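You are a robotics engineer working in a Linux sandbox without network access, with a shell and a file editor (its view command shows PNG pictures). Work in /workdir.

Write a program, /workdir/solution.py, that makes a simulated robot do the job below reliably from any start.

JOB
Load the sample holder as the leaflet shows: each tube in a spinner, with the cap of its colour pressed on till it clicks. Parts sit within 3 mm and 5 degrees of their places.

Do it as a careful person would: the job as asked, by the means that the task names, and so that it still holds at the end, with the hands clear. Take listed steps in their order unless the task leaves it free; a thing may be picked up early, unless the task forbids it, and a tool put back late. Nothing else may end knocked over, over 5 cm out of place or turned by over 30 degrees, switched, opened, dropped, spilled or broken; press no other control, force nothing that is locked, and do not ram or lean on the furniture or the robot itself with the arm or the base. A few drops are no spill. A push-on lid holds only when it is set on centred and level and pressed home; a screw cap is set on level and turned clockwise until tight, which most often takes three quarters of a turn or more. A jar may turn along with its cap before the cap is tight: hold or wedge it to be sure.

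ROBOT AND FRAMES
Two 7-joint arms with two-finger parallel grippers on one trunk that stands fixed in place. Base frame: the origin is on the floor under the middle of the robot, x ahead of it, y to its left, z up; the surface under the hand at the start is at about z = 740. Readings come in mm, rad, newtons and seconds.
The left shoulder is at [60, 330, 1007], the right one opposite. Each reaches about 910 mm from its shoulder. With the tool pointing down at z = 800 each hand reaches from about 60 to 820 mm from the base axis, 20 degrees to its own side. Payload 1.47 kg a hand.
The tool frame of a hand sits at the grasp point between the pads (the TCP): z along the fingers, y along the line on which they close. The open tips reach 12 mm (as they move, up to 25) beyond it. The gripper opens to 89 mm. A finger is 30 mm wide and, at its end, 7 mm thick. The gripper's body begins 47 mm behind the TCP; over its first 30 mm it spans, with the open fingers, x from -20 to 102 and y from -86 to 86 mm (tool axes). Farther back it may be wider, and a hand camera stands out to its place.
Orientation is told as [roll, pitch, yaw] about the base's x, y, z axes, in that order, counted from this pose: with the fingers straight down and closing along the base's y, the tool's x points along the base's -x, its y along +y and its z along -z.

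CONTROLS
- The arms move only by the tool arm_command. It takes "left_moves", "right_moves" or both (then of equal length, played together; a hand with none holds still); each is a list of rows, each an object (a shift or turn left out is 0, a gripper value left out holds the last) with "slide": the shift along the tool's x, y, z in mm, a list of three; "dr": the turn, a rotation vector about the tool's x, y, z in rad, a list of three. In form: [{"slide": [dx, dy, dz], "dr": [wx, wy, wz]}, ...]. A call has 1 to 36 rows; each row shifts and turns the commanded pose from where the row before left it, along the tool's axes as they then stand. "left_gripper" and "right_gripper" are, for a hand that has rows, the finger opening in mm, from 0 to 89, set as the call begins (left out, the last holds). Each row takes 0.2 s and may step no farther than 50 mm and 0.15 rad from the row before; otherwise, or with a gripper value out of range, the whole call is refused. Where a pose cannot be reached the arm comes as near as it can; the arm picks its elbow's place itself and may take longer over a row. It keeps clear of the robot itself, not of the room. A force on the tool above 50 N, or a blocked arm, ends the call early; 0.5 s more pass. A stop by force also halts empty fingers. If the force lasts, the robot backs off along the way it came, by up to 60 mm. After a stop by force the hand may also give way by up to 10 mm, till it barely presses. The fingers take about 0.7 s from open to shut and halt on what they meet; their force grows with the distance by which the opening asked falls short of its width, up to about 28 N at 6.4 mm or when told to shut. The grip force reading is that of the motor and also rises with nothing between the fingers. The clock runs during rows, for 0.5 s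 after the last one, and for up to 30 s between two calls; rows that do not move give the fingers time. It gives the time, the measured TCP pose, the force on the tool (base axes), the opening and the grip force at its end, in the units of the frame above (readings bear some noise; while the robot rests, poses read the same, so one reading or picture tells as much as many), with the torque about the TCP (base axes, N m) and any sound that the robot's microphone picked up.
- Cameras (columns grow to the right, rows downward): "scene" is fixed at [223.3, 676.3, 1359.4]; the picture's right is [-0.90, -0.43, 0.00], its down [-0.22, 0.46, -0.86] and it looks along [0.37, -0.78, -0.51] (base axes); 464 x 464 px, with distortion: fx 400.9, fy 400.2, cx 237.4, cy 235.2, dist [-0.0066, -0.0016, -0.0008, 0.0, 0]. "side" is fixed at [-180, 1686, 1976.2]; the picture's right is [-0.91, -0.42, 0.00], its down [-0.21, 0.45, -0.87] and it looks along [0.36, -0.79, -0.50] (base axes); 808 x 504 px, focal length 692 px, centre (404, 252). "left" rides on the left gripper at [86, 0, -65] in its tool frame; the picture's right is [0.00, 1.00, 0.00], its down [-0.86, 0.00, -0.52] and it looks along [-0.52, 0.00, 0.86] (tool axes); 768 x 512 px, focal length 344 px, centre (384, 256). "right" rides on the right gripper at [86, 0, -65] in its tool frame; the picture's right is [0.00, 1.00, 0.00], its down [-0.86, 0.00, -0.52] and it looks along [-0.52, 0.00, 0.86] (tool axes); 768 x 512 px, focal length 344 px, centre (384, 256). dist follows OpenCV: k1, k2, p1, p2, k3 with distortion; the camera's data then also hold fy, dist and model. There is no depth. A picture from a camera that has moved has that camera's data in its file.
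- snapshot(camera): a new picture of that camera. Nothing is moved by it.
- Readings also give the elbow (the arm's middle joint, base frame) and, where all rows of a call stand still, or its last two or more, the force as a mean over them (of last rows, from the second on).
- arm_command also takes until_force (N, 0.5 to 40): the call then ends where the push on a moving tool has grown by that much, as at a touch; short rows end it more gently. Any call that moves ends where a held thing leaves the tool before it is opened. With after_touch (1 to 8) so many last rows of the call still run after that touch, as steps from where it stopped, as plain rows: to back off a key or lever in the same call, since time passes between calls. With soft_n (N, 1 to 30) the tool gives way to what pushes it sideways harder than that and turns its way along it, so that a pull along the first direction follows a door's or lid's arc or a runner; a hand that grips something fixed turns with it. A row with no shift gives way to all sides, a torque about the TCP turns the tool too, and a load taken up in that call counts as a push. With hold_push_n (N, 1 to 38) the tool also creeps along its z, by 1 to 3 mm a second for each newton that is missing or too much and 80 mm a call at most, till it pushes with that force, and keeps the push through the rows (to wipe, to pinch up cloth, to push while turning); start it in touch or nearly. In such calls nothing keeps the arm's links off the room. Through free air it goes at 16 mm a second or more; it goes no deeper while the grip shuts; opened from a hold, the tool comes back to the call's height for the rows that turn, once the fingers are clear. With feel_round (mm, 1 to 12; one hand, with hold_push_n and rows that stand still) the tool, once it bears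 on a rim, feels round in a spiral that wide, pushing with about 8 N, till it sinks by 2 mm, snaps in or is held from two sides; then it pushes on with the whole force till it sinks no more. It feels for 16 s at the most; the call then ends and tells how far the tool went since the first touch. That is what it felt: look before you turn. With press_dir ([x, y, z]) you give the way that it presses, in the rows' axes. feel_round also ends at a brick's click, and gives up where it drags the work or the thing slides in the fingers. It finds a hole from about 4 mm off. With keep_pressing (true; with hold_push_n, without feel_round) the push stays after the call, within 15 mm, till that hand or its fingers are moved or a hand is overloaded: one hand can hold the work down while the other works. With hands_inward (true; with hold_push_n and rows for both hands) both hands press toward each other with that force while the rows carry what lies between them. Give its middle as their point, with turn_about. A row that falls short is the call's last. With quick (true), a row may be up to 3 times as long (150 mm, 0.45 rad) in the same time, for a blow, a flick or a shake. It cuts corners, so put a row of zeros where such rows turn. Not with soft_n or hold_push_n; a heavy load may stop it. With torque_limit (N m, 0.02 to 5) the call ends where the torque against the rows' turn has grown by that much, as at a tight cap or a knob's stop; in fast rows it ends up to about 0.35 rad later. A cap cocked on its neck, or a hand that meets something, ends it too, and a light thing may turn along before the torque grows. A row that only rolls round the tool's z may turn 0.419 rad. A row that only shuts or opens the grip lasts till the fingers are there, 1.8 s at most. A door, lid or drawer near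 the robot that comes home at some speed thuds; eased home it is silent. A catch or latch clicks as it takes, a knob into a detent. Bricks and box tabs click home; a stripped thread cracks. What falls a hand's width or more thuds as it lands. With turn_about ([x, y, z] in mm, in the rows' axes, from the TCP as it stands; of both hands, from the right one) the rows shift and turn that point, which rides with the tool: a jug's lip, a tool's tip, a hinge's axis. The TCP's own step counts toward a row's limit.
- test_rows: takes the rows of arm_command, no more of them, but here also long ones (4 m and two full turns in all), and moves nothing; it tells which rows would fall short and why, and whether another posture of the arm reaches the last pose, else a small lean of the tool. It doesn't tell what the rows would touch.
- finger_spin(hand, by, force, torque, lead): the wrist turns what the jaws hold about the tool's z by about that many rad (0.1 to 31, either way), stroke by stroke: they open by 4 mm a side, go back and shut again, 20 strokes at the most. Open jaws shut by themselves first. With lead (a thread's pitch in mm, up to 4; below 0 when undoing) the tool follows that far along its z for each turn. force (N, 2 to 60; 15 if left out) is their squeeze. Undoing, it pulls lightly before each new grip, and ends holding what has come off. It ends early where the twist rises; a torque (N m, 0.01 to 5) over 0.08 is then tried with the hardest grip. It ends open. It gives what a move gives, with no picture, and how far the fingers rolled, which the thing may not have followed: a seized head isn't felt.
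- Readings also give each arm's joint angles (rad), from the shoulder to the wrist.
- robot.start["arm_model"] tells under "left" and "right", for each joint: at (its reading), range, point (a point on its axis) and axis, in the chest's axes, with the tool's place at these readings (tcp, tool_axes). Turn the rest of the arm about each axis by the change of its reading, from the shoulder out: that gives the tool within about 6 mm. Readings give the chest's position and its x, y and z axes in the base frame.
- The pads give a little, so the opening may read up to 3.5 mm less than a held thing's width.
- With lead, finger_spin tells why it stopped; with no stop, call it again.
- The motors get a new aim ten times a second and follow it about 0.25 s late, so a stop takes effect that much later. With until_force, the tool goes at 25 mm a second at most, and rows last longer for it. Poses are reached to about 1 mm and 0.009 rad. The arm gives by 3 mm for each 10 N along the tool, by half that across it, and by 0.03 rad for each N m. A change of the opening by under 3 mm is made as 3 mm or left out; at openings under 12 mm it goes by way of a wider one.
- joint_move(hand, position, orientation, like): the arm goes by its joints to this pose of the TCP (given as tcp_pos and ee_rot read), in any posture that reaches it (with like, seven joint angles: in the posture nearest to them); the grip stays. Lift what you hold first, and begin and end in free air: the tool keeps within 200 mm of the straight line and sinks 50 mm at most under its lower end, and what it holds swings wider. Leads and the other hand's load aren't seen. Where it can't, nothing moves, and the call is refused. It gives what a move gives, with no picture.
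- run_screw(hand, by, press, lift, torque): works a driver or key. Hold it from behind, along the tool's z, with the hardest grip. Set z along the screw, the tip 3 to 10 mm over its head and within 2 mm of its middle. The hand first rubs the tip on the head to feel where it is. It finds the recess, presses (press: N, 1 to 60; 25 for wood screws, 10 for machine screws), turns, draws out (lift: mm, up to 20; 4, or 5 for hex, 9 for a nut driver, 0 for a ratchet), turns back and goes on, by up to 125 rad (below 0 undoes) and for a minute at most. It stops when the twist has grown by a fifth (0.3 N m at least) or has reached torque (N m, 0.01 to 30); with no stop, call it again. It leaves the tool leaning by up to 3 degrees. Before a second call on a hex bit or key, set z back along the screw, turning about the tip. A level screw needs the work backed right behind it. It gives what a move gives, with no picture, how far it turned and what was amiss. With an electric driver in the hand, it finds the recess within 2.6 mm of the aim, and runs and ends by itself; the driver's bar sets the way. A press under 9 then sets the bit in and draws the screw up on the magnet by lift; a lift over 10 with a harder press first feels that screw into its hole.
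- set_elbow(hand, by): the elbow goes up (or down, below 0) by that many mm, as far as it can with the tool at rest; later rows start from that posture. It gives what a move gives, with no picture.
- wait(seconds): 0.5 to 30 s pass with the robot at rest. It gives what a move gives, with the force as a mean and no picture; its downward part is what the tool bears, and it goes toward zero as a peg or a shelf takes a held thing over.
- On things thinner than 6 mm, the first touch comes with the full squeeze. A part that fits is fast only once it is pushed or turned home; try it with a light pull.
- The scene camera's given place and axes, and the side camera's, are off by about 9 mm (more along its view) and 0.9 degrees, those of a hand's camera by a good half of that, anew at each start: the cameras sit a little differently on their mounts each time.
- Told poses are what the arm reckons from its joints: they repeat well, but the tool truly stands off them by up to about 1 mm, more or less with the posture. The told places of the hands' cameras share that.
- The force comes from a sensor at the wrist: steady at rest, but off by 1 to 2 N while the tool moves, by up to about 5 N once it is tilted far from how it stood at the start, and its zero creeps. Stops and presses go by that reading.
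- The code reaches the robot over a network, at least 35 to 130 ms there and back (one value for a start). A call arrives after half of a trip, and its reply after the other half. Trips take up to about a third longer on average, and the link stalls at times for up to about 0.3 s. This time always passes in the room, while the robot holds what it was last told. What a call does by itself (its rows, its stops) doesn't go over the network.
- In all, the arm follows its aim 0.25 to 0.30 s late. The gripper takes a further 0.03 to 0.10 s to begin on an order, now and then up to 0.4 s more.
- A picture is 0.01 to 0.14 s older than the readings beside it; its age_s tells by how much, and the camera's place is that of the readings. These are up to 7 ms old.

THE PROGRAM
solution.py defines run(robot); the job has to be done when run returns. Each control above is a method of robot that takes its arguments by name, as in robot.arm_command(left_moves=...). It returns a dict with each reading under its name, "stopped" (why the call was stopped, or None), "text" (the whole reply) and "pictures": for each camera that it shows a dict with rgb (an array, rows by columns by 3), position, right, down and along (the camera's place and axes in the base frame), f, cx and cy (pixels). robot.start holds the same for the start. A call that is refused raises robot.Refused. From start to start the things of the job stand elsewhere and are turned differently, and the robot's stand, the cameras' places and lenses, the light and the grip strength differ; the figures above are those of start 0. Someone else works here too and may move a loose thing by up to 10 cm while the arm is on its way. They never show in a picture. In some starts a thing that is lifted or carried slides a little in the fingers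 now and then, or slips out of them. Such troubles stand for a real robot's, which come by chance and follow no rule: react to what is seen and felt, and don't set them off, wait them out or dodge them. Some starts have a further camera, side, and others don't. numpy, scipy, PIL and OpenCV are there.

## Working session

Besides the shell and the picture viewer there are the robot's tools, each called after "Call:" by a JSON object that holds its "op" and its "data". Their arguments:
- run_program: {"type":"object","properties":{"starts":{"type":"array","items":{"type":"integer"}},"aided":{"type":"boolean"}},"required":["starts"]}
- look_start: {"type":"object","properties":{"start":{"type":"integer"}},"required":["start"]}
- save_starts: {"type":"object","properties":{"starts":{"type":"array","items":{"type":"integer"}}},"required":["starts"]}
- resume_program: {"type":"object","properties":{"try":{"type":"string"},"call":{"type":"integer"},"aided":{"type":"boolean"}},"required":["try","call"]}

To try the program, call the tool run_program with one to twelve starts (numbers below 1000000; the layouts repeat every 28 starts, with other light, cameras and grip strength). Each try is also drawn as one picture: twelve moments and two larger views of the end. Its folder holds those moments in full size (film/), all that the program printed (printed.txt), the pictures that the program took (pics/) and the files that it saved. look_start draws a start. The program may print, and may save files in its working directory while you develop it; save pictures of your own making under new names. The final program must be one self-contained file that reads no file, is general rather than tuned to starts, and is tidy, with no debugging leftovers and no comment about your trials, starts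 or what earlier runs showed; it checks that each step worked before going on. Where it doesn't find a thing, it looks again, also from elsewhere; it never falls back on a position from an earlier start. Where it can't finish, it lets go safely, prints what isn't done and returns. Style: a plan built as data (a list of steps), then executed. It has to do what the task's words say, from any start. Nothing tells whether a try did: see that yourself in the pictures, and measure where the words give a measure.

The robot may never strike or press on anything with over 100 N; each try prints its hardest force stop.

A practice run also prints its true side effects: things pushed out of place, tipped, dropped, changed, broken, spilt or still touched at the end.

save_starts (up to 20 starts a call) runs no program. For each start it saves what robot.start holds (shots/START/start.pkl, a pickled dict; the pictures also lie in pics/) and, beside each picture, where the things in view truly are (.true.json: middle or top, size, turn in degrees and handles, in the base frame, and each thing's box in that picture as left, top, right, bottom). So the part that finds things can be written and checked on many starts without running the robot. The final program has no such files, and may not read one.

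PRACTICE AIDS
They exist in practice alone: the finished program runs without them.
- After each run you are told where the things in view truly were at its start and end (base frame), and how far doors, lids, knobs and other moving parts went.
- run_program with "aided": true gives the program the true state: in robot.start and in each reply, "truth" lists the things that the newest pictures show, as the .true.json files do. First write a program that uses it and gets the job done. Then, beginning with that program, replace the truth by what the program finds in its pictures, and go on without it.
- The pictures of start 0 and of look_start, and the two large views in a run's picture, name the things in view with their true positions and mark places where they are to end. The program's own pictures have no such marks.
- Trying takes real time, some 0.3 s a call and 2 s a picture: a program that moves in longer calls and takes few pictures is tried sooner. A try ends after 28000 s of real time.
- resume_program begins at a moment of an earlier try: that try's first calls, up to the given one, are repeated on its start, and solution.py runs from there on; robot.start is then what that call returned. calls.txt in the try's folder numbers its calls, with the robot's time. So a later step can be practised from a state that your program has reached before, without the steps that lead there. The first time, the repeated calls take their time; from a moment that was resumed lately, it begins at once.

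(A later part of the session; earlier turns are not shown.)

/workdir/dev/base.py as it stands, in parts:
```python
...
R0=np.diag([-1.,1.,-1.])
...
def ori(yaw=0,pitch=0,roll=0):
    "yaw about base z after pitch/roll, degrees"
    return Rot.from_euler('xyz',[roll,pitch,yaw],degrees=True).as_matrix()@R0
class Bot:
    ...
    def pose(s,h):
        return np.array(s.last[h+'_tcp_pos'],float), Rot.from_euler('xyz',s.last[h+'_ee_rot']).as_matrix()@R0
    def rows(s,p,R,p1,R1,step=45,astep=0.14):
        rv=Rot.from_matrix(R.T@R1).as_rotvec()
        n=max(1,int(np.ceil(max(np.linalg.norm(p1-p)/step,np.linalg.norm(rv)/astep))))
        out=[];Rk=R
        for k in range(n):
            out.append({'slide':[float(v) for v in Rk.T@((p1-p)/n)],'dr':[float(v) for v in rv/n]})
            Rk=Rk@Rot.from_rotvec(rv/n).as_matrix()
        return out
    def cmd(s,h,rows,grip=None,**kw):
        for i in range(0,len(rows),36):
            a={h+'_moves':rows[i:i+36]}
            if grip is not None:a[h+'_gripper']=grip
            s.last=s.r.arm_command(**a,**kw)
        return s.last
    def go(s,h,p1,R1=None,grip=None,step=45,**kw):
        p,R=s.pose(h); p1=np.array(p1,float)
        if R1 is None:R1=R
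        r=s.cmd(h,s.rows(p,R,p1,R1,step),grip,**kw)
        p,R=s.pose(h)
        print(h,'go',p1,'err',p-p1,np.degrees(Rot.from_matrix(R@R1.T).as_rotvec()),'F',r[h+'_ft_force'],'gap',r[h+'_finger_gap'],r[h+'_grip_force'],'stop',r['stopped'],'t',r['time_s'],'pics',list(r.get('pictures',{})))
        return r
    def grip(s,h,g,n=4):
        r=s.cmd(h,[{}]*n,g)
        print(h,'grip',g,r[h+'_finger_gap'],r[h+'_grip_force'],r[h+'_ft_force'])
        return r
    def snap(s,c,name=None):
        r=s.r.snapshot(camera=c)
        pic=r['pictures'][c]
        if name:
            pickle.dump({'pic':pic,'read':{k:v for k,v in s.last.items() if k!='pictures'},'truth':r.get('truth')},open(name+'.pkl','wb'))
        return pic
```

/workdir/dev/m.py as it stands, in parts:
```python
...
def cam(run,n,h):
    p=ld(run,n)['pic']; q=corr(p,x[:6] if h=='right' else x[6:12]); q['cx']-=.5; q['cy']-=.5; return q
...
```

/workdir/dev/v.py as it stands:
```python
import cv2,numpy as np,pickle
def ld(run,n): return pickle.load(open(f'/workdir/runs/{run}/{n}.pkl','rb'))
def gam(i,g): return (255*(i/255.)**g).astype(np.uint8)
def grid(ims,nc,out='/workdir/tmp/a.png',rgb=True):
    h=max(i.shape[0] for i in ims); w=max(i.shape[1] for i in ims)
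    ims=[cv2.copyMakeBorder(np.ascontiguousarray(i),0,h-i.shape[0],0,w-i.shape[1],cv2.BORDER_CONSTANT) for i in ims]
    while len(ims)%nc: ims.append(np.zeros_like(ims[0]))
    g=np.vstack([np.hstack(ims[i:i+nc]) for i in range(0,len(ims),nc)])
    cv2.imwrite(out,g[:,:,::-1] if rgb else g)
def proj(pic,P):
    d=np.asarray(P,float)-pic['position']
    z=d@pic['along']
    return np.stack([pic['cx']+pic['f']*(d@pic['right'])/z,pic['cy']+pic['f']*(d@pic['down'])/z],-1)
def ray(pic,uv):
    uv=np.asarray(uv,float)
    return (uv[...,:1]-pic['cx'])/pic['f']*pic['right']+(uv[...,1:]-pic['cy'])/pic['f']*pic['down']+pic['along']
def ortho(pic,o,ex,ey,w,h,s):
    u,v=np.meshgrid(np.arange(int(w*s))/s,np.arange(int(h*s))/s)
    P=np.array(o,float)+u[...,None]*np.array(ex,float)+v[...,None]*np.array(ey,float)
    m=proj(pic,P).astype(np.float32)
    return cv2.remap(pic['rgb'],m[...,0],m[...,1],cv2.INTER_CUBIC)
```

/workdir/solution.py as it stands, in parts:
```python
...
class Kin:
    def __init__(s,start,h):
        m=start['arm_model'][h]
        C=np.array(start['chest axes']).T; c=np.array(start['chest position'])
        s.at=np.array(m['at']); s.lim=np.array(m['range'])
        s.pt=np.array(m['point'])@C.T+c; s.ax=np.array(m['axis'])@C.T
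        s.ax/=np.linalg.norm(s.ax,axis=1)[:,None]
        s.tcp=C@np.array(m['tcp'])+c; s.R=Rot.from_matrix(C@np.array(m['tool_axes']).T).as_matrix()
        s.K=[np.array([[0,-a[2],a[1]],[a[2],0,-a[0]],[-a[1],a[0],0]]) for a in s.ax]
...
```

Call:
{"op": "run_program", "data": {"starts": [0]}}

```text
start 0: the program ran to its end; ended at 108 s after 94 calls; force stops 0; side effects: none; picture: runs/007_start0/film.png
truly, at the start (base frame, mm): spinner middle [741.0, -19.0, 767.0], turned -36.0 degrees; spinner middle [579.0, 125.0, 767.0], turned 139.0 degrees; spinner middle [512.0, -102.0, 767.0], turned 97.0 degrees; spinner middle [576.0, -90.0, 767.0], turned -39.0 degrees; red sample tube middle [733.0, 240.0, 841.0], turned -102.0 degrees; yellow sample tube middle [632.0, 261.0, 841.0], turned -102.0 degrees; blue sample tube middle [784.0, 229.0, 841.0], turned -102.0 degrees; green sample tube middle [683.0, 250.0, 841.0], turned -102.0 degrees; red cap middle [607.0, -288.0, 747.0], turned 38.0 degrees; yellow cap middle [457.0, -243.0, 747.0], turned 101.0 degrees; blue cap middle [740.0, -121.0, 747.0], turned -135.0 degrees; green cap middle [740.0, -175.0, 747.0], turned -164.0 degrees; spinner board middle [611.0, -194.0, 757.0], turned -89.0 degrees; tube holder middle [708.0, 245.0, 766.0], turned -102.0 degrees
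truly, at the end (base frame, mm): spinner middle [741.0, -19.0, 767.0], turned -36.0 degrees; spinner middle [579.0, 125.0, 767.0], turned 139.0 degrees; spinner middle [644.0, -38.0, 816.0], turned 90.0 degrees; spinner middle [576.0, -90.0, 767.0], turned -39.0 degrees; red sample tube middle [733.0, 240.0, 841.0], turned -102.0 degrees; yellow sample tube middle [644.0, -38.0, 841.0], turned -102.0 degrees; blue sample tube middle [784.0, 229.0, 841.0], turned -102.0 degrees; green sample tube middle [682.0, 250.0, 841.0], turned -102.0 degrees; red cap middle [607.0, -288.0, 747.0], turned 38.0 degrees; yellow cap middle [637.0, -93.0, 747.0], turned 98.0 degrees; blue cap middle [740.0, -121.0, 747.0], turned -135.0 degrees; green cap middle [740.0, -175.0, 747.0], turned -164.0 degrees; spinner board middle [611.0, -194.0, 757.0], turned -89.0 degrees; tube holder middle [708.0, 245.0, 766.0], turned -102.0 degrees; leaflet middle [881.0, -44.0, 873.0], turned -90.0 degrees
ght [ 455.8 -243.5  848.6] [-0.15  0.45 -0.06] ikerr 5.8 [ 0.3   0.28 -0.13  2.03 -3.02 -0.67 -0.25] [ 0.02  0.   -0.03 -0.    0.01 -0.   -0.02] [186.1, -297.0, 1273.9] None dt 3.0
right grip 35 34.3 0.0 [0.0, 0.1, 0.0]
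right go [ 455.75 -243.45  798.56] err [ 0.05 -0.15  0.04] [-0.01  0.03  0.11] F [-0.2, 0.2, -0.2] gap 34.3 0.0 stop None t 87.8 pics []
right go [ 455.75 -243.45  798.56] err [-0.05  0.05  0.44] [0.1  0.07 0.13] F [0.1, 0.0, -0.1] gap 34.3 0.0 stop None t 88.5 pics []
right go [ 455.75 -243.45  768.56] err [ 0.25  0.05 -0.36] [-0.36 -0.16 -0.36] F [-0.3, 0.1, 0.2] gap 34.3 0.0 stop None t 89.3 pics []
right go [ 455.75 -243.45  768.56] err [ 0.05  0.55 -0.66] [0.12 0.01 0.13] F [-0.1, -0.3, -0.2] gap 34.3 0.0 stop None t 90.1 pics []
right grip 0 14.9 27.8 [0.3, -0.1, 0.5]
right go [ 455.75 -243.45  998.56] err [-0.55 -0.75  0.64] [0.18 0.16 0.15] F [0.1, -0.2, -0.1] gap 14.9 27.9 stop None t 93.8 pics []
right go [644.85 -37.65 978.56] err [-57.45 -63.25   5.54] [ 0.   -0.33 -0.37] F [-0.1, -0.1, 0.1] gap 14.9 28.0 stop None t 95.6 pics []
right go [644.85 -37.65 962.56] err [-58.15 -62.65  20.84] [-0.04 -0.23 -0.31] F [0.0, -0.2, -0.2] gap 14.9 28.2 stop None t 96.7 pics []
right go [644.85 -37.65 962.56] err [-57.35 -62.45  20.84] [ 0.   -0.33 -0.31] F [-0.2, -0.3, -0.1] gap 14.9 27.4 stop None t 97.8 pics []
  down 6 [ 0.1 -0.1 -6.2] [0.1, -0.1, -0.1] None []
  down 6 [ 0.  -0.3 -6.1] [0.1, 0.0, 0.0] None []
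  down 6 [-0.2  0.2 -5.7] [0.0, -0.1, 0.0] None []
  down 6 [-0.5 -0.7 -6. ] [-0.2, -0.1, -0.2] None []
time_s: 105.1
left_tcp_pos: [596.7, 40.6, 979.2]
left_ee_rot: [0.0, -0.826, -1.007]
left_ft_force: [1.0, 1.2, 1.2]
left_ft_torque: [-0.01, 0.17, -0.17]
left_finger_gap: 29.7
left_grip_force: 0.1
left_joint angles: [-0.932, 0.99, 1.499, 2.079, -1.14, 0.421, -3.058]
left_elbow: [248.9, 497.1, 1165.0]
right_tcp_pos: [586.9, -101.0, 959.4]
right_ee_rot: [-0.002, -0.176, 0.344]
right_ft_force: [-0.2, -0.1, -0.2]
right_ft_torque: [0.02, -0.03, 0.0]
right_finger_gap: 14.9
right_grip_force: 28.3
right_joint angles: [0.586, 0.923, -0.543, 0.733, -2.698, -1.386, -0.112]
right_elbow: [292.1, -208.2, 1147.9]
right joints allow a turn about the tool's z of: [3.316, -2.967]
chest position: [0.1, 0.1, 1007.0]
chest axes: [[1.0, 0.0, 0.0], [0.0, 1.0, 0.0], [0.0, 0.0, 1.0]]
right grip 30 30.0 0.1 [0.0, -0.3, -0.2]
right go [ 587.3 -100.5 1019.1] err [ -0.8  -0.5 -28.9] [ 0.31 -0.53 -0.38] F [0.1, 0.1, -0.3] gap 30.0 0.0 stop None t 108.1 pics []
```

```bash
cd /workdir; head -75 runs/007_start0/printed.txt | cut -c1-200 | sed 's/pics \[\]//; s/stop None//; s/  */ /g' | grep -v "^right_\|^left_\|chest"; python3 - <<'E'
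import sys; sys.path.insert(0,'dev')
from v import *
ims=[]
for n in ['s1','s2','t1','t2','t2r','t3r']:
    p=ld('007_start0',n)['pic']
    ims.append(p['rgb'][::-1,::-1][:,128:640])
grid(ims,3)
E
```

```text
left go [ 400. 300. 1080.] err [-0.5 0.2 -0.3] [-0.06 -0.11 -0. ] F [0.2, 0.1, 0.1] gap 88.8 0.0 t 1.4 
jm right [ 510.4 -102.6 872.8] [-0.17 -0.41 0.15] ikerr 0.0 [ 0.47 0.13 -0. 2.23 -0.04 0.61 -2.99] [-0.04 0. 0.04 -0. -0. 0. 0. ] [141.1, -289.9, 1290.8] None dt 1.7
right grip 45 44.9 0.1 [0.1, -0.1, 0.1]
right go [ 510.37 -102.59 832.85] err [ 0.33 -0.11 -1.05] [0.04 0.23 0.02] F [0.0, -0.1, 0.0] gap 44.9 0.0 t 5.8 
right go [ 510.37 -102.59 832.85] err [-0.17 0.29 0.45] [-0.2 -0.59 0.04] F [0.1, -0.1, -0.1] gap 44.9 0.1 t 6.6 
right go [ 510.37 -102.59 832.85] err [-0.07 -0.01 0.15] [0.08 0.12 0.02] F [0.0, 0.1, -0.1] gap 44.9 0.1 t 7.4 
right go [ 510.37 -102.59 832.85] err [-0.07 -0.11 0.15] [0.08 0.12 0.02] F [0.0, 0.1, -0.1] gap 44.9 0.1 t 8.2 
right go [ 510.37 -102.59 792.85] err [0.73 0.39 0.15] [0.08 0.12 0.02] F [-0.1, -0.2, 0.3] gap 44.9 0.1 t 9.0 
right go [ 510.37 -102.59 792.85] err [-0.77 -0.41 -0.35] [0.08 0.12 0.02] F [0.0, 0.0, 0.2] gap 44.9 0.1 t 9.8 
right grip 15 24.4 23.6 [0.1, 0.1, 0.3]
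right go [ 510.37 -102.59 902.85] err [-0.77 -0.51 0.75] [-0.24 0.01 -0.04] F [0.0, 0.0, -0.2] gap 24.4 24.1 t 13.2 
right go [644.47 -37.79 892.85] err [ 0.93 -0.01 -0.05] [ 0.27 0.07 -0.07] F [0.0, 0.1, 0.0] gap 24.4 23.6 t 15.3 
right go [644.47 -37.79 871.85] err [-0.07 -0.71 1.65] [ 0.07 -0.19 -0. ] F [0.7, -0.5, 0.2] gap 24.4 24.4 t 16.1 
right go [644.47 -37.79 871.85] err [-1.17 0.59 -1.85] [-0.18 -0.16 -0.04] F [0.1, 0.1, -0.2] gap 24.4 24.1 t 16.9 
 down 32 [ 0.2 -0.7 -4.3] [-0.7, -0.4, 0.3] stopped in row 4 (right hand): the force on the tool changed by as much as was asked; the commanded pose now lies on the row's line, as far along as the to
right go [643.5 -37.9 873.85] err [ 0.4 0.2 -0.45] [ 0.27 0.07 -0.07] F [0.0, -0.3, -0.7] gap 24.4 23.5 t 19.1 
right go [645.97 -37.79 871.85] err [0.13 0.09 0.25] [-0.45 0.24 -0.06] F [0.2, -0.2, -0.1] gap 24.4 24.1 t 20.0 
right go [645.97 -37.79 871.85] err [ 0.13 -0.11 0.25] [ 0.29 0.02 -0.07] F [-0.1, -0.1, -0.2] gap 24.4 23.9 t 21.6 
 down 32 [ 0.1 1. -5. ] [-0.1, -0.4, 0.6] stopped in row 4 (right hand): the force on the tool changed by as much as was asked; the commanded pose now lies on the row's line, as far along as the to
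right go [646.2 -36.9 873.85] err [-0.1 0. -0.95] [0.09 0.25 0.43] F [-0.2, -0.1, -0.1] gap 24.4 23.8 t 23.8 
right go [644.47 -35.29 871.85] err [ 0.03 -0.31 0.55] [-0.3 -0.01 -0.05] F [0.2, -0.3, 0.1] gap 24.4 23.5 t 24.6 
right go [644.47 -35.29 871.85] err [ 0.03 -0.01 0.15] [ 0.37 -0.2 -0.07] F [-0.3, -0.3, -0.3] gap 24.4 24.4 t 25.4 
 down 32 [ 0.3 0.4 -5.1] [0.1, -0.5, 0.5] stopped in row 4 (right hand): the force on the tool changed by as much as was asked; the commanded pose now lies on the row's line, as far along as the too
right go [644.8 -34.9 873.85] err [0.1 0. 0.35] [ 0.13 0.14 -0.09] F [0.0, 0.2, 0.6] gap 24.4 24.2 t 27.7 
right go [644.47 -33.79 871.85] err [-0.57 -0.21 -0.35] [-0.44 0.06 -0.07] F [0.1, 0.1, 0.2] gap 24.4 24.2 t 28.5 
right go [644.47 -33.79 871.85] err [ 0.73 -0.01 -0.25] [ 0.27 -0.24 -0.2 ] F [0.1, -0.2, 0.0] gap 24.4 23.6 t 29.3 
 down 32 [-0.1 0.1 -4.6] [0.1, 0.0, 0.4] stopped in row 4 (right hand): the force on the tool changed by as much as was asked; the commanded pose now lies on the row's line, as far along as the tool
right go [645.1 -33.7 873.85] err [-0.2 -0.2 -0.65] [0.14 0.27 0.44] F [0.0, 0.1, -0.2] gap 24.4 24.0 t 31.5 
right go [644.47 -37.79 871.85] err [-0.47 0.29 0.65] [-0.16 -0.39 -0.05] F [0.0, 0.0, 0.1] gap 24.4 23.6 t 32.3 
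right go [644.47 -37.79 871.85] err [ 0.33 -0.31 -0.75] [-0. 0.34 -0.04] F [-0.2, 0.0, -0.3] gap 24.4 23.8 t 33.1 
 down 32 [-0.5 -0.2 -5.1] [-0.3, 0.0, 0.3] stopped in row 3 (right hand): the force on the tool changed by as much as was asked; the commanded pose now lies on the row's line, as far along as the too
right grip 40 39.6 0.0 [0.0, 0.0, 0.3]
right go [644.47 -37.79 927.85] err [-0.07 -0.31 0.45] [ 0.17 0.03 -0.15] F [0.3, -0.2, 0.0] gap 39.6 0.0 t 36.9 
jm right [604.7 -77.2 927.3] [0. 0.43 0.48] ikerr 0.0 [ 0.12 0.37 0. 2.1 -1.36 -0.5 -2.25] [-0. 0. 0. -0. -0.01 0. 0.01] [214.0, -310.9, 1261.1] None dt 3.1
jm left [628.5 262.8 984.1] [ 0.03 -0.29 0.24] ikerr 186.1 [-0.27 0.08 0.36 2.06 0.21 0.61 -3.02] [-1.01 0.5 1.16 -0.04 -0.89 0.13 -0.01] [157.0, 471.2, 1250.9] None dt 3.1
left grip 30 29.7 0.1 [0.9, 0.1, 0.6]
left go [628.47 262.79 924.06] err [-0.37 -0.39 0.04] [-0.04 0.17 -0.03] F [0.8, 0.1, 0.5] gap 29.7 0.0 t 45.9 
left go [628.47 262.79 924.06] err [0.43 0.31 0.34] [ 0.19 -0.45 -0.04] F [1.1, 0.1, 0.5] gap 29.7 0.1 t 46.6 
left go [628.47 262.79 924.06] err [-0.57 -0.19 -0.76] [0.06 0.12 0.02] F [1.1, 0.1, 0.7] gap 29.7 0.0 t 47.4 
left grip 0 9.6 27.3 [1.0, 0.1, 0.7]
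left go [ 628.47 262.79 1054.06] err [-0.27 0.41 0.74] [-0.04 0.17 -0.03] F [1.0, 0.1, 0.4] gap 9.6 27.7 t 51.4 
left go [ 642.27 -35.41 1047.06] err [0.83 1.41 0.54] [-0.11 0.01 -0.03] F [0.9, 0.0, 0.5] gap 9.6 28.0 t 54.1 
left go [ 642.27 -35.41 1021.06] err [0.63 0.01 0.54] [-0.13 -0.04 -0.03] F [0.8, -0.2, 0.5] gap 9.6 27.9 t 54.9 
left go [ 642.27 -35.41 1021.06] err [-0.97 -1.49 -1.26] [ 0.01 0.02 -0.04] F [1.0, 0.4, 0.4] gap 9.6 27.2 t 56.5 
 down 20 [ 0.7 1. -19.2] [0.9, 0.1, 0.6] None []
left go [ 642. -35.9 1023.06] err [ 0. -1. 0.34] [ 0.1 -0.15 0.38] F [1.5, 0.1, 0.3] gap 9.6 28.2 t 59.1 
left go [ 643.77 -35.41 1021.06] err [-0.87 0.31 0.04] [-0.06 0.11 -0.14] F [0.8, 0.1, 0.4] gap 9.6 27.5 t 59.9 
left go [ 643.77 -35.41 1021.06] err [ 0.63 -0.49 -0.16] [-0.06 0.11 -0.14] F [1.0, 0.1, 0.5] gap 9.6 28.2 t 60.7 
 down 20 [ -0.7 0.7 -20.8] [0.3, -0.2, 0.3] None []
left go [ 643.7 -35.2 1023.06] err [ 0.6 -0.2 0.64] [ 0.15 -0.3 -0.09] F [1.4, 0.2, 0.3] gap 9.6 27.8 t 63.1 
left go [ 642.27 -32.91 1021.06] err [0.03 0.11 0.34] [-0.02 0.09 0.45] F [1.0, 0.2, 0.4] gap 9.6 27.7 t 63.9 
left go [ 642.27 -32.91 1021.06] err [-0.07 -0.19 0.34] [-0.04 0.17 -0.09] F [0.9, 0.0, 0.4] gap 9.6 27.5 t 64.7 
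 down 20 [ 0.1 -0.2 -20.2] [1.1, 0.0, 0.6] None []
left go [ 642.3 -33.3 1023.06] err [-0.2 0.4 -0.26] [-0.04 0.17 -0.09] F [0.8, 0.1, 0.5] gap 9.6 27.9 t 67.2 
left go [ 642.27 -35.41 1021.06] err [ 0.33 -0.09 0.44] [ 0.19 -0.2 -0.09] F [0.9, -0.2, 0.6] gap 9.6 27.7 t 68.0 
left go [ 642.27 -35.41 1021.06] err [ 0.43 -0.19 -0.46] [-0.01 0.22 -0.03] F [1.0, 0.0, 0.4] gap 9.6 28.4 t 68.8 
 down 22 [ -0.6 0.2 -22.3] [0.6, 0.4, 0.3] None []
 down 22 [ -0.2 -0.1 -21. ] [1.0, 0.2, 0.5] None []
 down 22 [ -0.4 -0.2 -23. ] [0.9, 0.0, 0.6] None []
 down 22 [ 0. 0.2 -21.2] [0.8, 0.2, 0.6] None []
 down 22 [-0.2 0. -9. ] [0.9, 0.4, 1.9] stopped in row 6 (left hand): the force on the tool changed by as much as was asked; the commanded pose now lies on the row's line, as far along as the tool 
time_s: 77.8
```

View /workdir/tmp/a.png

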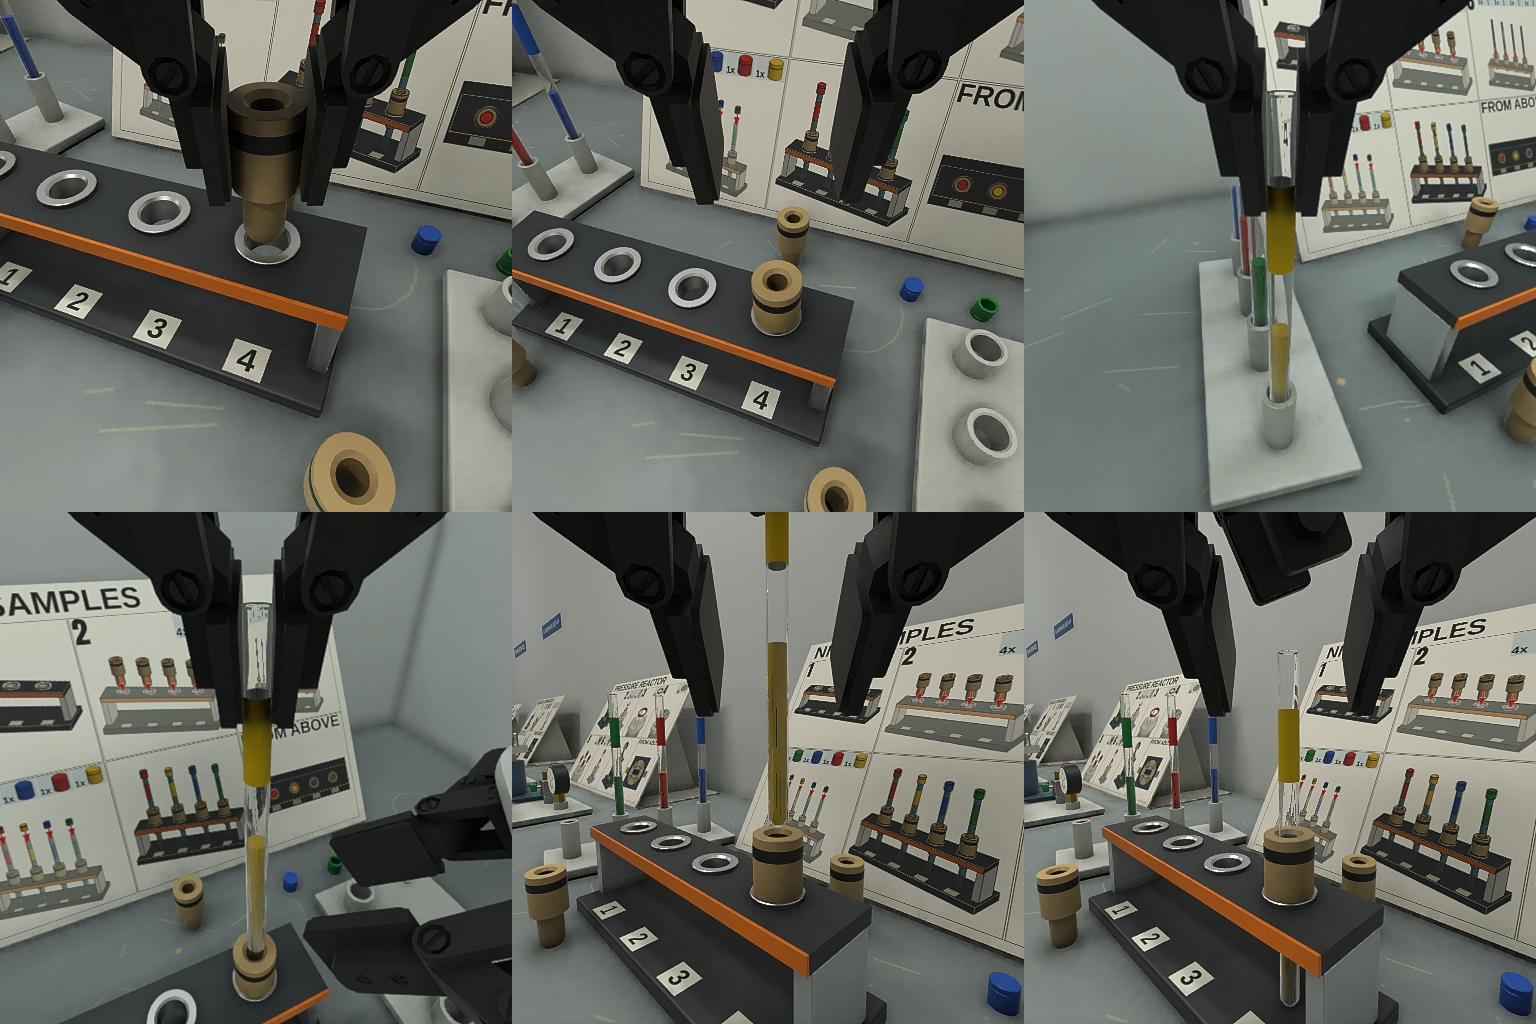

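```bash
cd /workdir
cat > dev/f.py <<'E'
from m import *
def tip(g): return 12+np.sqrt(55**2-(35.465-(88.8-g)/2)**2)-42.04
ims=[]
for h,n in (('right','fright89'),('right','fright30'),('left','fleft60'),('left','fleft15')):
    d=ld('006_start0',n); q=cam('006_start0',n,h); r=d['read']
    p=np.array(r[h+'_tcp_pos']); R=Rot.from_euler('xyz',r[h+'_ee_rot']).as_matrix()@np.diag([-1,1,-1.]); g=r[h+'_finger_gap']; t=tip(g)
    c=proj(q,p+R@[0,g/2,t-15]).astype(int); S=4
    x0,y0=c[0]-70,min(c[1]-80,512-170)
    o=cv2.resize(gam(q['rgb'][y0:y0+170,x0:x0+170],.5),None,fx=S,fy=S,interpolation=cv2.INTER_CUBIC)
    for (hx,y0_,y1,z0,z1,col) in ((15,0,7,t-40,t,(255,0,0)),):
        V=np.array([[a*hx,g/2+b,cc] for a in(-1,1) for b in(y0_,y1) for cc in(z0,z1)])
        U=(proj(q,p+V@R.T)-[x0,y0]+.5)*S-.5
        for i in range(8):
            for j in range(i):
                if bin(i^j).count('1')==1: cv2.line(o,tuple(np.round(U[i]).astype(int)),tuple(np.round(U[j]).astype(int)),col,1)
    ims.append(o[::-1,::-1])
grid(ims,2)
E
cd dev; python3 f.py
```

```text
(no output)
```

View /workdir/tmp/a.png

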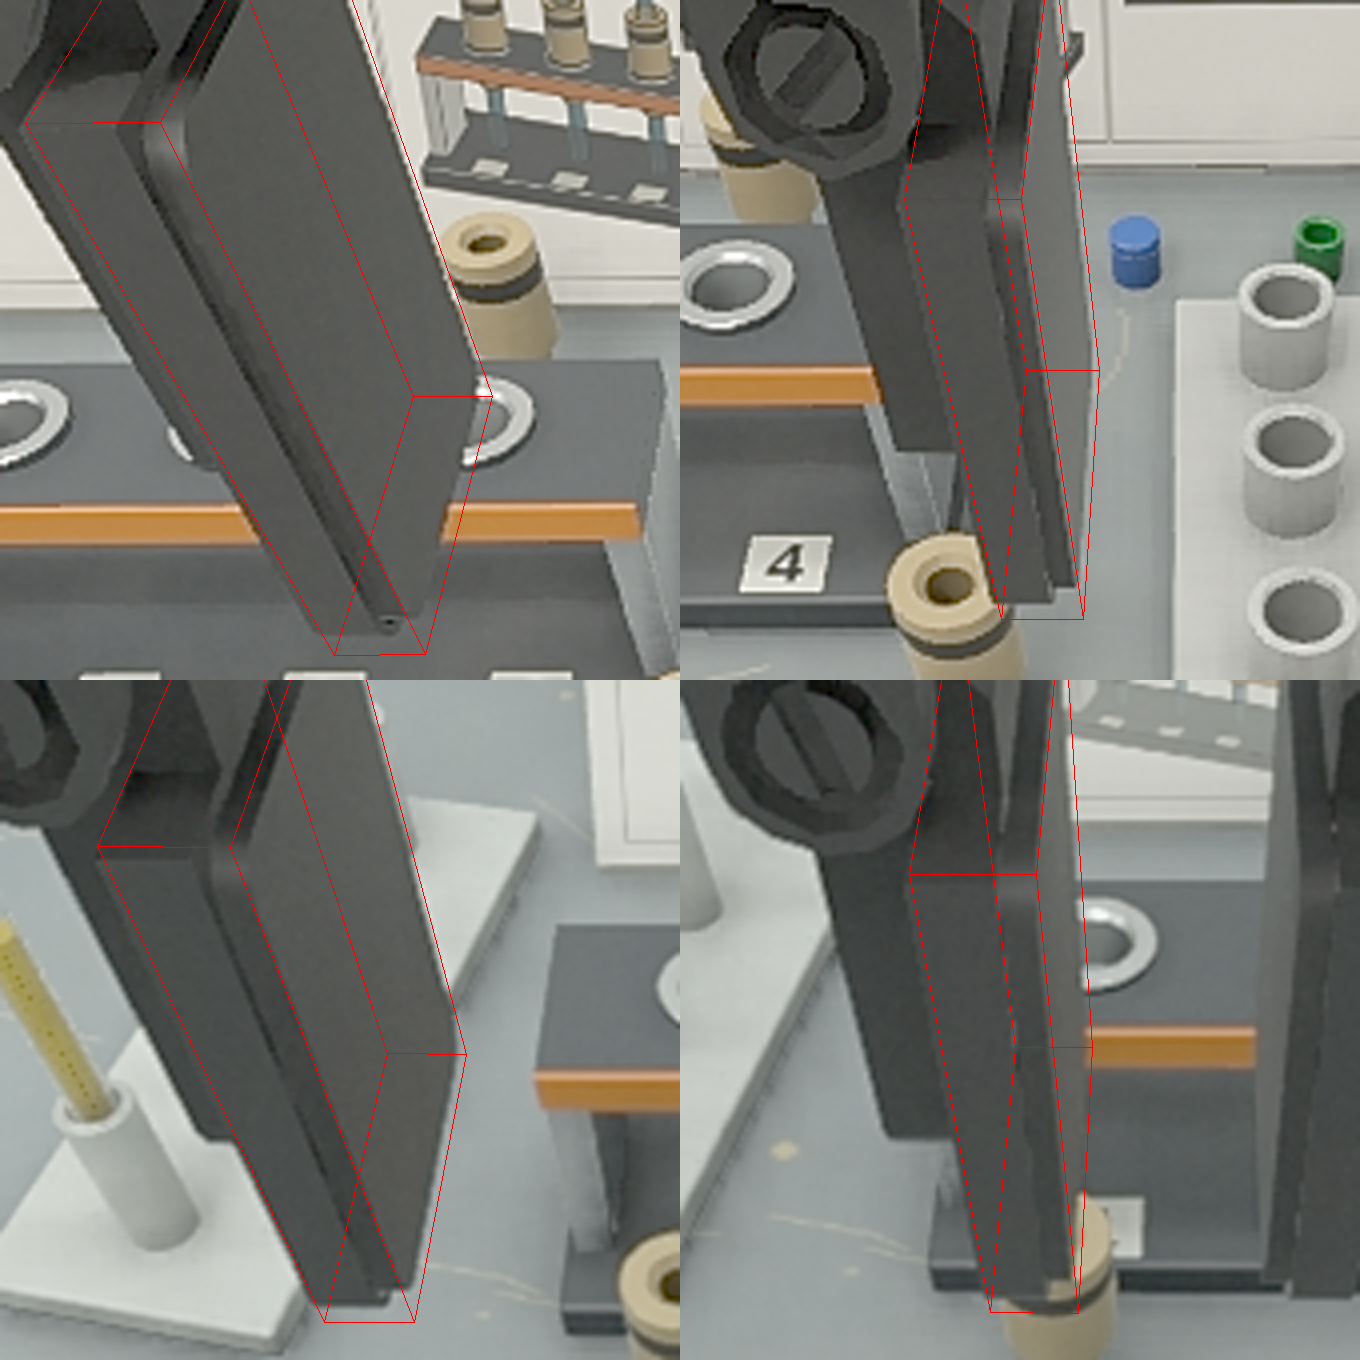

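```bash
cd /workdir; mkdir -p src; cat > src/00_head.py <<'E'
"""Load the NMR sample holder as its leaflet shows: spinners first, then tubes, then caps.

Lengths are in mm and in the base frame unless a name or a comment says otherwise.
"""
import heapq
import itertools
from dataclasses import dataclass, replace

import cv2
import numpy as np
from scipy.ndimage import gaussian_filter1d, map_coordinates
from scipy.spatial.transform import Rotation

HANDS = ("left", "right")
COLOURS = ("red", "yellow", "green", "blue")
UP = np.array([0.0, 0.0, 1.0])
TOOL_DOWN = np.diag([-1.0, 1.0, -1.0])


class Setback(Exception):
    """A step did not work out; the message says what was seen or felt."""


def unit(v):
    v = np.asarray(v, float)
    return v / np.maximum(np.linalg.norm(v, axis=-1, keepdims=True), 1e-9)


def turn(rotvec):
    return Rotation.from_rotvec(rotvec).as_matrix()


def turn_between(start, end):
    """Rotation vector, in base axes, that takes the orientation start to end."""
    return Rotation.from_matrix(end @ np.swapaxes(start, -1, -2)).as_rotvec()


def tool_axes(yaw, pitch):
    """Tool orientation with level jaws (degrees); a negative pitch swings the camera under the hand."""
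    yaw, pitch = np.broadcast_arrays(yaw, pitch)
    angles = np.stack([np.zeros(yaw.shape), pitch, yaw], -1)
    return Rotation.from_euler("xyz", angles, degrees=True).as_matrix() @ TOOL_DOWN


E
cat > src/30_kin.py <<'E'
class Kinematics:
    """One arm's forward and inverse kinematics, for many postures at once."""

    TWISTS = (0.0, -0.35, 0.35, -0.8, 0.8)
    LEAST_BEND = 0.72

    def __init__(self, start, hand):
        model = start["arm_model"][hand]
        chest = np.array(start["chest axes"], float).T
        origin = np.array(start["chest position"], float)
        self.rest = np.array(model["at"], float)
        self.limits = np.array(model["range"], float)
        self.points = np.array(model["point"], float) @ chest.T + origin
        self.axes = unit(np.array(model["axis"], float) @ chest.T)
        self.tcp = chest @ np.array(model["tcp"], float) + origin
        self.tool = Rotation.from_matrix(chest @ np.array(model["tool_axes"], float).T).as_matrix()
        self.shoulder = self.points[1]

    def forward(self, postures):
        """TCP, tool axes, joint points and joint axes of each posture."""
        postures = np.atleast_2d(postures)
        rot = np.tile(np.eye(3), (len(postures), 1, 1))
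        shift = np.zeros((len(postures), 3))
        points, axes = [], []
        for point, axis, change in zip(self.points, self.axes, (postures - self.rest).T):
            points.append(rot @ point + shift)
            axes.append(rot @ axis)
            rot = rot @ turn(change[:, None] * axis)
            shift = points[-1] - rot @ point
        return rot @ self.tcp + shift, rot @ self.tool, np.stack(points, 1), np.stack(axes, 1)

    def follow(self, postures, pos, rot, keep_twist=False, rounds=8):
        """The postures that the least joint motion leads to, and whether each reaches its pose."""
        postures = np.array(np.atleast_2d(postures), float)
        for _ in range(rounds):
            tcp, tool, points, axes = self.forward(postures)
            error = np.hstack([(pos - tcp) / 300, turn_between(tool, rot)])
            rates = np.concatenate([np.cross(axes, tcp[:, None] - points) / 300, axes], 2)
            if keep_twist:
                rates[:, 2] = 0
            normal = np.swapaxes(rates, 1, 2) @ rates + 3e-4 * np.eye(6)
            step = (rates @ np.linalg.solve(normal, error[..., None]))[..., 0]
            postures += step / np.maximum(1, np.abs(step).max(1, keepdims=True) / 0.4)
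        return postures, np.linalg.norm(error, axis=1) < 3e-3

    def solve(self, pos, rot):
        """Postures [pose, twist, joint] for the poses, and which of them are usable."""
        pos, rot = np.atleast_2d(pos), np.reshape(rot, (-1, 3, 3))
        count = len(self.TWISTS)
        pos, rot = np.repeat(pos, count, 0), np.repeat(rot, count, 0)
        seeds = np.tile([0.0, 0.4, 0.0, 1.7, 0.0, 0.9, 0.0], (len(pos), 1))
        seeds[:, 2] = np.tile(self.TWISTS, len(pos) // count)
        reach = pos - 220 * rot[:, :, 2] - self.shoulder
        seeds[:, 0] = np.arctan2(reach[:, 1], reach[:, 0]) * self.axes[0, 2] - 0.6 * seeds[:, 2]
        _, tool, _, axes = self.forward(seeds)
        offset = Rotation.from_matrix(rot @ np.swapaxes(tool, 1, 2)).as_quat()
        seeds[:, 6] = 2 * np.arctan2((offset[:, :3] * axes[:, 6]).sum(1), offset[:, 3])
        postures, reached = self.follow(seeds, pos, rot, keep_twist=True, rounds=18)
        postures[:, 6] = (postures[:, 6] + np.pi) % (2 * np.pi) - np.pi
        return postures.reshape(-1, count, 7), (reached & self.usable(postures)).reshape(-1, count)

    def usable(self, postures, spare=0.1):
        """Within the joint ranges, neither stretched out nor with the wrist folded over."""
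        inside = (postures > self.limits[:, 0] + spare) & (postures < self.limits[:, 1] - spare)
        return (inside.all(-1) & (postures[..., 3] > self.LEAST_BEND) & (postures[..., 3] < 2.85)
                & (postures[..., 5] > 0.15) & (np.abs(postures[..., 4]) < 1.9))

    @staticmethod
    def strain(postures):
        """How awkward a posture is; zero for an easy one."""
        q = np.moveaxis(postures, -1, 0)
        return (0.6 * np.abs(q[2]) + 4 * np.maximum(0, 1.1 - q[3]) + 4 * np.maximum(0, 0.55 - q[5])
                + 0.3 * np.abs(q[4]) + 4 * np.maximum(0, np.abs(q[6]) - 2.7))


E
cat > dev/e5.py <<'E'
def jm(b,h,p,R):
    k=Kinematics(b.r.start,h); q,ok=k.solve(p,R); q=q[0];ok=ok[0]
    if not ok.any(): print('NO IK',h,p); return
    q=q[np.argmin(k.strain(q)+100*~ok)]
    e=Rot.from_matrix(R@R0.T).as_euler('xyz')
    b.last=b.r.joint_move(hand=h,position=[float(v) for v in p],orientation=[float(v) for v in e],like=[float(v) for v in q])
    print('jm',h,np.round(p,1),np.array(b.last[h+'_tcp_pos'])-p,q,np.array(b.last[h+'_joint angles'])-q,b.last['stopped'])
def look(cam,target,up=(0,0,1)):
    cam=np.array(cam,float); a=np.array(target,float)-cam; a/=np.linalg.norm(a)
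    d=np.array(up,float); d=d-a*(a@d); d/=np.linalg.norm(d)
    r=np.cross(d,a)
    C=np.array([[0,1,0],[-.8554,0,-.518],[-.518,0,.8554]]).T
    C[:,1]=np.cross(C[:,2],C[:,0])
    R=np.c_[r,d,a]@C.T
    return cam-R@np.array([86,0,-65.]),R
def line(b,h,p1,R1=None,step=30):
    k=Kinematics(b.r.start,h); p,R=b.pose(h); q=np.array(b.last[h+'_joint angles']); d=k.forward(q)[0][0]-p
    if R1 is None:R1=R
    for t in np.linspace(0,1,6)[1:]: q,ok=k.follow(q,d+p+t*(p1-p),turn(t*turn_between(R,R1))@R)
    b.cmd(h,b.rows(p,R,p1,R1,step)); print('  line',np.round(p1-p),'err',b.pose(h)[0]-p1,'dq',np.array(b.last[h+'_joint angles'])-q[0],b.last['stopped'] or '')
def fine(b,h,p1):
    E=[]
    for i in range(4):
        p,R=b.pose(h); e=p1-p; E.append(np.round(e,1).tolist())
        if np.abs(e[:2]).max()<.3 and abs(e[2])<.6: break
        b.cmd(h,[{'slide':list(R.T@e*.7)}])
    print('  fine',E)
def down(b,h,d,step,f,**kw):
    p,R=b.pose(h); n=int(np.ceil(d/step))
    r=b.cmd(h,b.rows(p,R,p-[0,0,d],R,step+1e-6),until_force=f,**kw)
    print('  down',d,f,np.array(r[h+'_tcp_pos'])-p,r[h+'_ft_force'],(r['stopped'] or '')[:70],{k:v for k,v in r.items() if k not in b.r.start and 'joints' not in k})
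    return r
def press(b,h,n,**kw):
    p,R=b.pose(h)
    r=b.cmd(h,[{}]*n,press_dir=list(R.T@-UP),**kw)
    print('  press',kw,np.array(r[h+'_tcp_pos'])-p,r[h+'_ft_force'],(r['stopped'] or ''),{k:v for k,v in r.items() if k not in b.r.start and 'joints' not in k})
    return r
def run(robot):
    b=Bot(robot); Z=UP
    b.go('left',[400,300,1080],ori())
    h='right'; R=ori(0,-10); off=R@np.array([0,0,10.])
    s=np.array([512,-102,783.])
    jm(b,h,s-off+80*Z,R); b.grip(h,45); line(b,h,s-off); fine(b,h,s-off); b.grip(h,15,5)
    line(b,h,s-off+110*Z)
    t=np.array([644.5,-38,815+43.])
    line(b,h,t-off+25*Z,R)
    for d,kw in (([0,0,0],0),([1.5,0,0],dict(hold_push_n=8,feel_round=3)),([0,2.5,0],dict(hold_push_n=8,feel_round=4)),([0,1.2,0],dict(hold_push_n=8,soft_n=1))):
        line(b,h,t+d-off+4*Z); fine(b,h,t+d-off+3*Z)
        down(b,h,16,4,4)
        if kw: press(b,h,15,**kw)
        print('   z',b.pose(h)[0]-t+off)
        line(b,h,b.pose(h)[0]*[1,1,0]+(t-off+8*Z)*Z,R)
    fine(b,h,t-off+3*Z); r=down(b,h,32,4,4); b.grip(h,40); line(b,h,t-off+60*Z,R)
    jm(b,h,np.array([450,-200,1000]),ori())
    h='left'; R=ori(-10,-25); off=R@np.array([0,0,10.]); s=np.array([632.3,261,915.])
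    jm(b,h,s-off+60*Z,R); b.grip(h,30); line(b,h,s-off); fine(b,h,s-off); b.grip(h,0,5)
    line(b,h,s-off+130*Z); t=np.array([644.5,-38,844+163.])
    line(b,h,t-off+30*Z,R); line(b,h,t-off+5*Z);fine(b,h,t-off+4*Z)
    down(b,h,110,5,6)
    b.grip(h,30); line(b,h,b.pose(h)[0]+60*Z)
    p,R=look([560,110,960],[644,-38,915]); jm(b,h,p,R)
    h='right'; R=ori(0,-10); off=R@np.array([2,0,20.]); s=np.array([457,-243,750.5])
    jm(b,h,s-off+80*Z,R); b.grip(h,35); line(b,h,s-off); fine(b,h,s-off); b.grip(h,0,5); b.snap(h,'k0')
    line(b,h,s-off+230*Z)
    t=np.array([644.5,-38,930+10.5])
    line(b,h,t-off+20*Z,R); line(b,h,t-off+4*Z); fine(b,h,t-off+3*Z); b.snap(h,'k1'); b.snap('left','k1l')
    for f in (3,6,10,15,20):
        r=down(b,h,14,1,f); print('   z',b.pose(h)[0]-t+off)
        if 'click' in r['text']: break
    b.snap('left','k2l')
    b.grip(h,30); line(b,h,b.pose(h)[0]+60*Z); b.snap('left','k3l')
E
cat src/00_head.py src/30_kin.py dev/base.py dev/e5.py > solution.py
```

```text
(no output)
```

Call:
{"op": "run_program", "data": {"starts": [0]}}

```text
start 0: the program ran to its end; ended at 129 s after 76 calls; force stops 0; side effects: none; picture: runs/008_start0/film.png
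truly, at the start (base frame, mm): spinner middle [741.0, -19.0, 767.0], turned -36.0 degrees; spinner middle [579.0, 125.0, 767.0], turned 139.0 degrees; spinner middle [512.0, -102.0, 767.0], turned 97.0 degrees; spinner middle [576.0, -90.0, 767.0], turned -39.0 degrees; red sample tube middle [733.0, 240.0, 841.0], turned -102.0 degrees; yellow sample tube middle [632.0, 261.0, 841.0], turned -102.0 degrees; blue sample tube middle [784.0, 229.0, 841.0], turned -102.0 degrees; green sample tube middle [683.0, 250.0, 841.0], turned -102.0 degrees; red cap middle [607.0, -288.0, 747.0], turned 38.0 degrees; yellow cap middle [457.0, -243.0, 747.0], turned 101.0 degrees; blue cap middle [740.0, -121.0, 747.0], turned -135.0 degrees; green cap middle [740.0, -175.0, 747.0], turned -164.0 degrees; spinner board middle [611.0, -194.0, 757.0], turned -89.0 degrees; tube holder middle [708.0, 245.0, 766.0], turned -102.0 degrees
truly, at the end (base frame, mm): spinner middle [742.0, -18.0, 767.0], turned -36.0 degrees; spinner middle [579.0, 125.0, 767.0], turned 139.0 degrees; spinner middle [566.0, -41.0, 752.0], turned 72.0 degrees; spinner middle [576.0, -90.0, 767.0], turned -39.0 degrees; red sample tube middle [733.0, 240.0, 841.0], turned -102.0 degrees; yellow sample tube middle [734.0, -32.0, 745.0], turned -150.0 degrees; blue sample tube middle [784.0, 229.0, 841.0], turned -102.0 degrees; green sample tube middle [683.0, 250.0, 841.0], turned -102.0 degrees; red cap middle [607.0, -288.0, 747.0], turned 38.0 degrees; yellow cap middle [585.0, 58.0, 747.0], turned -15.0 degrees; blue cap middle [740.0, -121.0, 747.0], turned -135.0 degrees; green cap middle [740.0, -175.0, 747.0], turned -164.0 degrees; spinner board middle [611.0, -194.0, 757.0], turned -89.0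 degrees; leaflet middle [881.0, -44.0, 873.0], turned -90.0 degrees; tube holder middle [708.0, 245.0, 766.0], turned -102.0 degrees
  0.01  0.05 -0.01 -0.02  0.01  0.02] 
  line [ -1.   0. -25.] err [-0.24  0.37 -0.06] dq [-0.  0.  0. -0. -0.  0.  0.] 
  fine [[0.2, -0.4, -0.9], [0.2, -0.4, -1.2], [0.1, -0.1, -0.0]]
  down 110 6 [   0.8   -0.2 -109.8] [0.9, -0.2, 0.4]  {}
left grip 30 29.7 0.0 [1.0, -0.1, 0.5]
  line [ 0.  0. 60.] err [-0.5  0.3  0.8] dq [-0.01 -0.    0.01  0.   -0.01 -0.    0.  ] 
jm left [612.8  16.9 973. ] [-0.03 -0.03  0.23] [ 0.77  0.25 -0.35  1.95  1.11  0.55  1.68] [-0.04 -0.01  0.04  0.   -0.01 -0.01  0.01] None
jm right [ 455.5 -243.   850.5] [-0.5  -0.2  -0.04] [ 1.01 -0.17 -0.8   2.59 -0.32  0.51 -2.67] [-0.03  0.01  0.03  0.    0.01  0.   -0.01] None
right grip 35 34.3 0.1 [-0.1, 0.1, -0.2]
  line [ -1.  -0. -80.] err [-0.3   0.   -0.14] dq [-0.04 -0.    0.03  0.   -0.02 -0.    0.02] 
  fine [[0.3, 0.0, 0.1]]
right grip 0 14.9 28.0 [-0.3, -0.1, 0.0]
  line [  1.   0. 230.] err [  -0.3     1.2  -143.94] dq [-0.11  0.33 -0.04  0.26  0.12 -0.55 -0.11] stopped in row 5 (right hand): the arm was blocked (forearm on something outside); the commanded pose is now the measured one
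  line [188. 204. 124.] err [ 1.5  -2.9   0.06] dq [-0.04 -0.02  0.06  0.   -0.04 -0.01  0.02] 
  line [ -2.   3. -16.] err [-0.5   0.6   0.96] dq [-0.   -0.01  0.01  0.   -0.01 -0.    0.  ] 
  fine [[0.5, -0.6, -2.0], [-0.6, -0.8, -0.6], [0.2, 0.4, -0.6], [0.3, 0.3, 0.5]]
  down 14 3 [  0.3   0.2 -13.2] [0.0, -0.4, 1.5]  {'stops so far': 1}
   z [  0.    -0.1  -10.74]
  down 14 6 [-0.4 -1.3 -2.9] [1.1, -0.7, 1.8] stopped in row 9 (right hand): the force on the tool changed by as muc {'stops so far': 1, 'stopped in row 9 (right hand)': "the force on the tool changed by as much as was asked (hand on the other arm); the commanded pose now lies on the row's line, as far along as the tool got"}
   z [ -0.4   -1.4  -13.64]
  down 14 10 [ 1.1  0.5 -5.3] [1.7, -1.4, 1.7] stopped in row 14 (right hand): the force on the tool changed by as mu {'stops so far': 1, 'stopped in row 14 (right hand)': "the force on the tool changed by as much as was asked (hand on the other arm); the commanded pose now lies on the row's line, as far along as the tool got"}
   z [  0.7   -0.9  -18.94]
  down 14 15 [ 0.2  0.5 -7.6] [1.6, -2.8, 9.5]  {'stops so far': 1}
   z [  0.9   -0.4  -26.54]
  down 14 20 [ 1.7 -1.1 -9.3] [1.8, -4.4, 13.9]  {'stops so far': 1}
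   z [  2.6   -1.5  -35.84]
right grip 30 29.7 0.0 [1.0, -2.8, 0.6]
  line [ 0.  0. 60.] err [ -6.6   4.1 -20.8] dq [ 0.01 -0.01  0.02  0.07 -0.01 -0.06  0.01]
```

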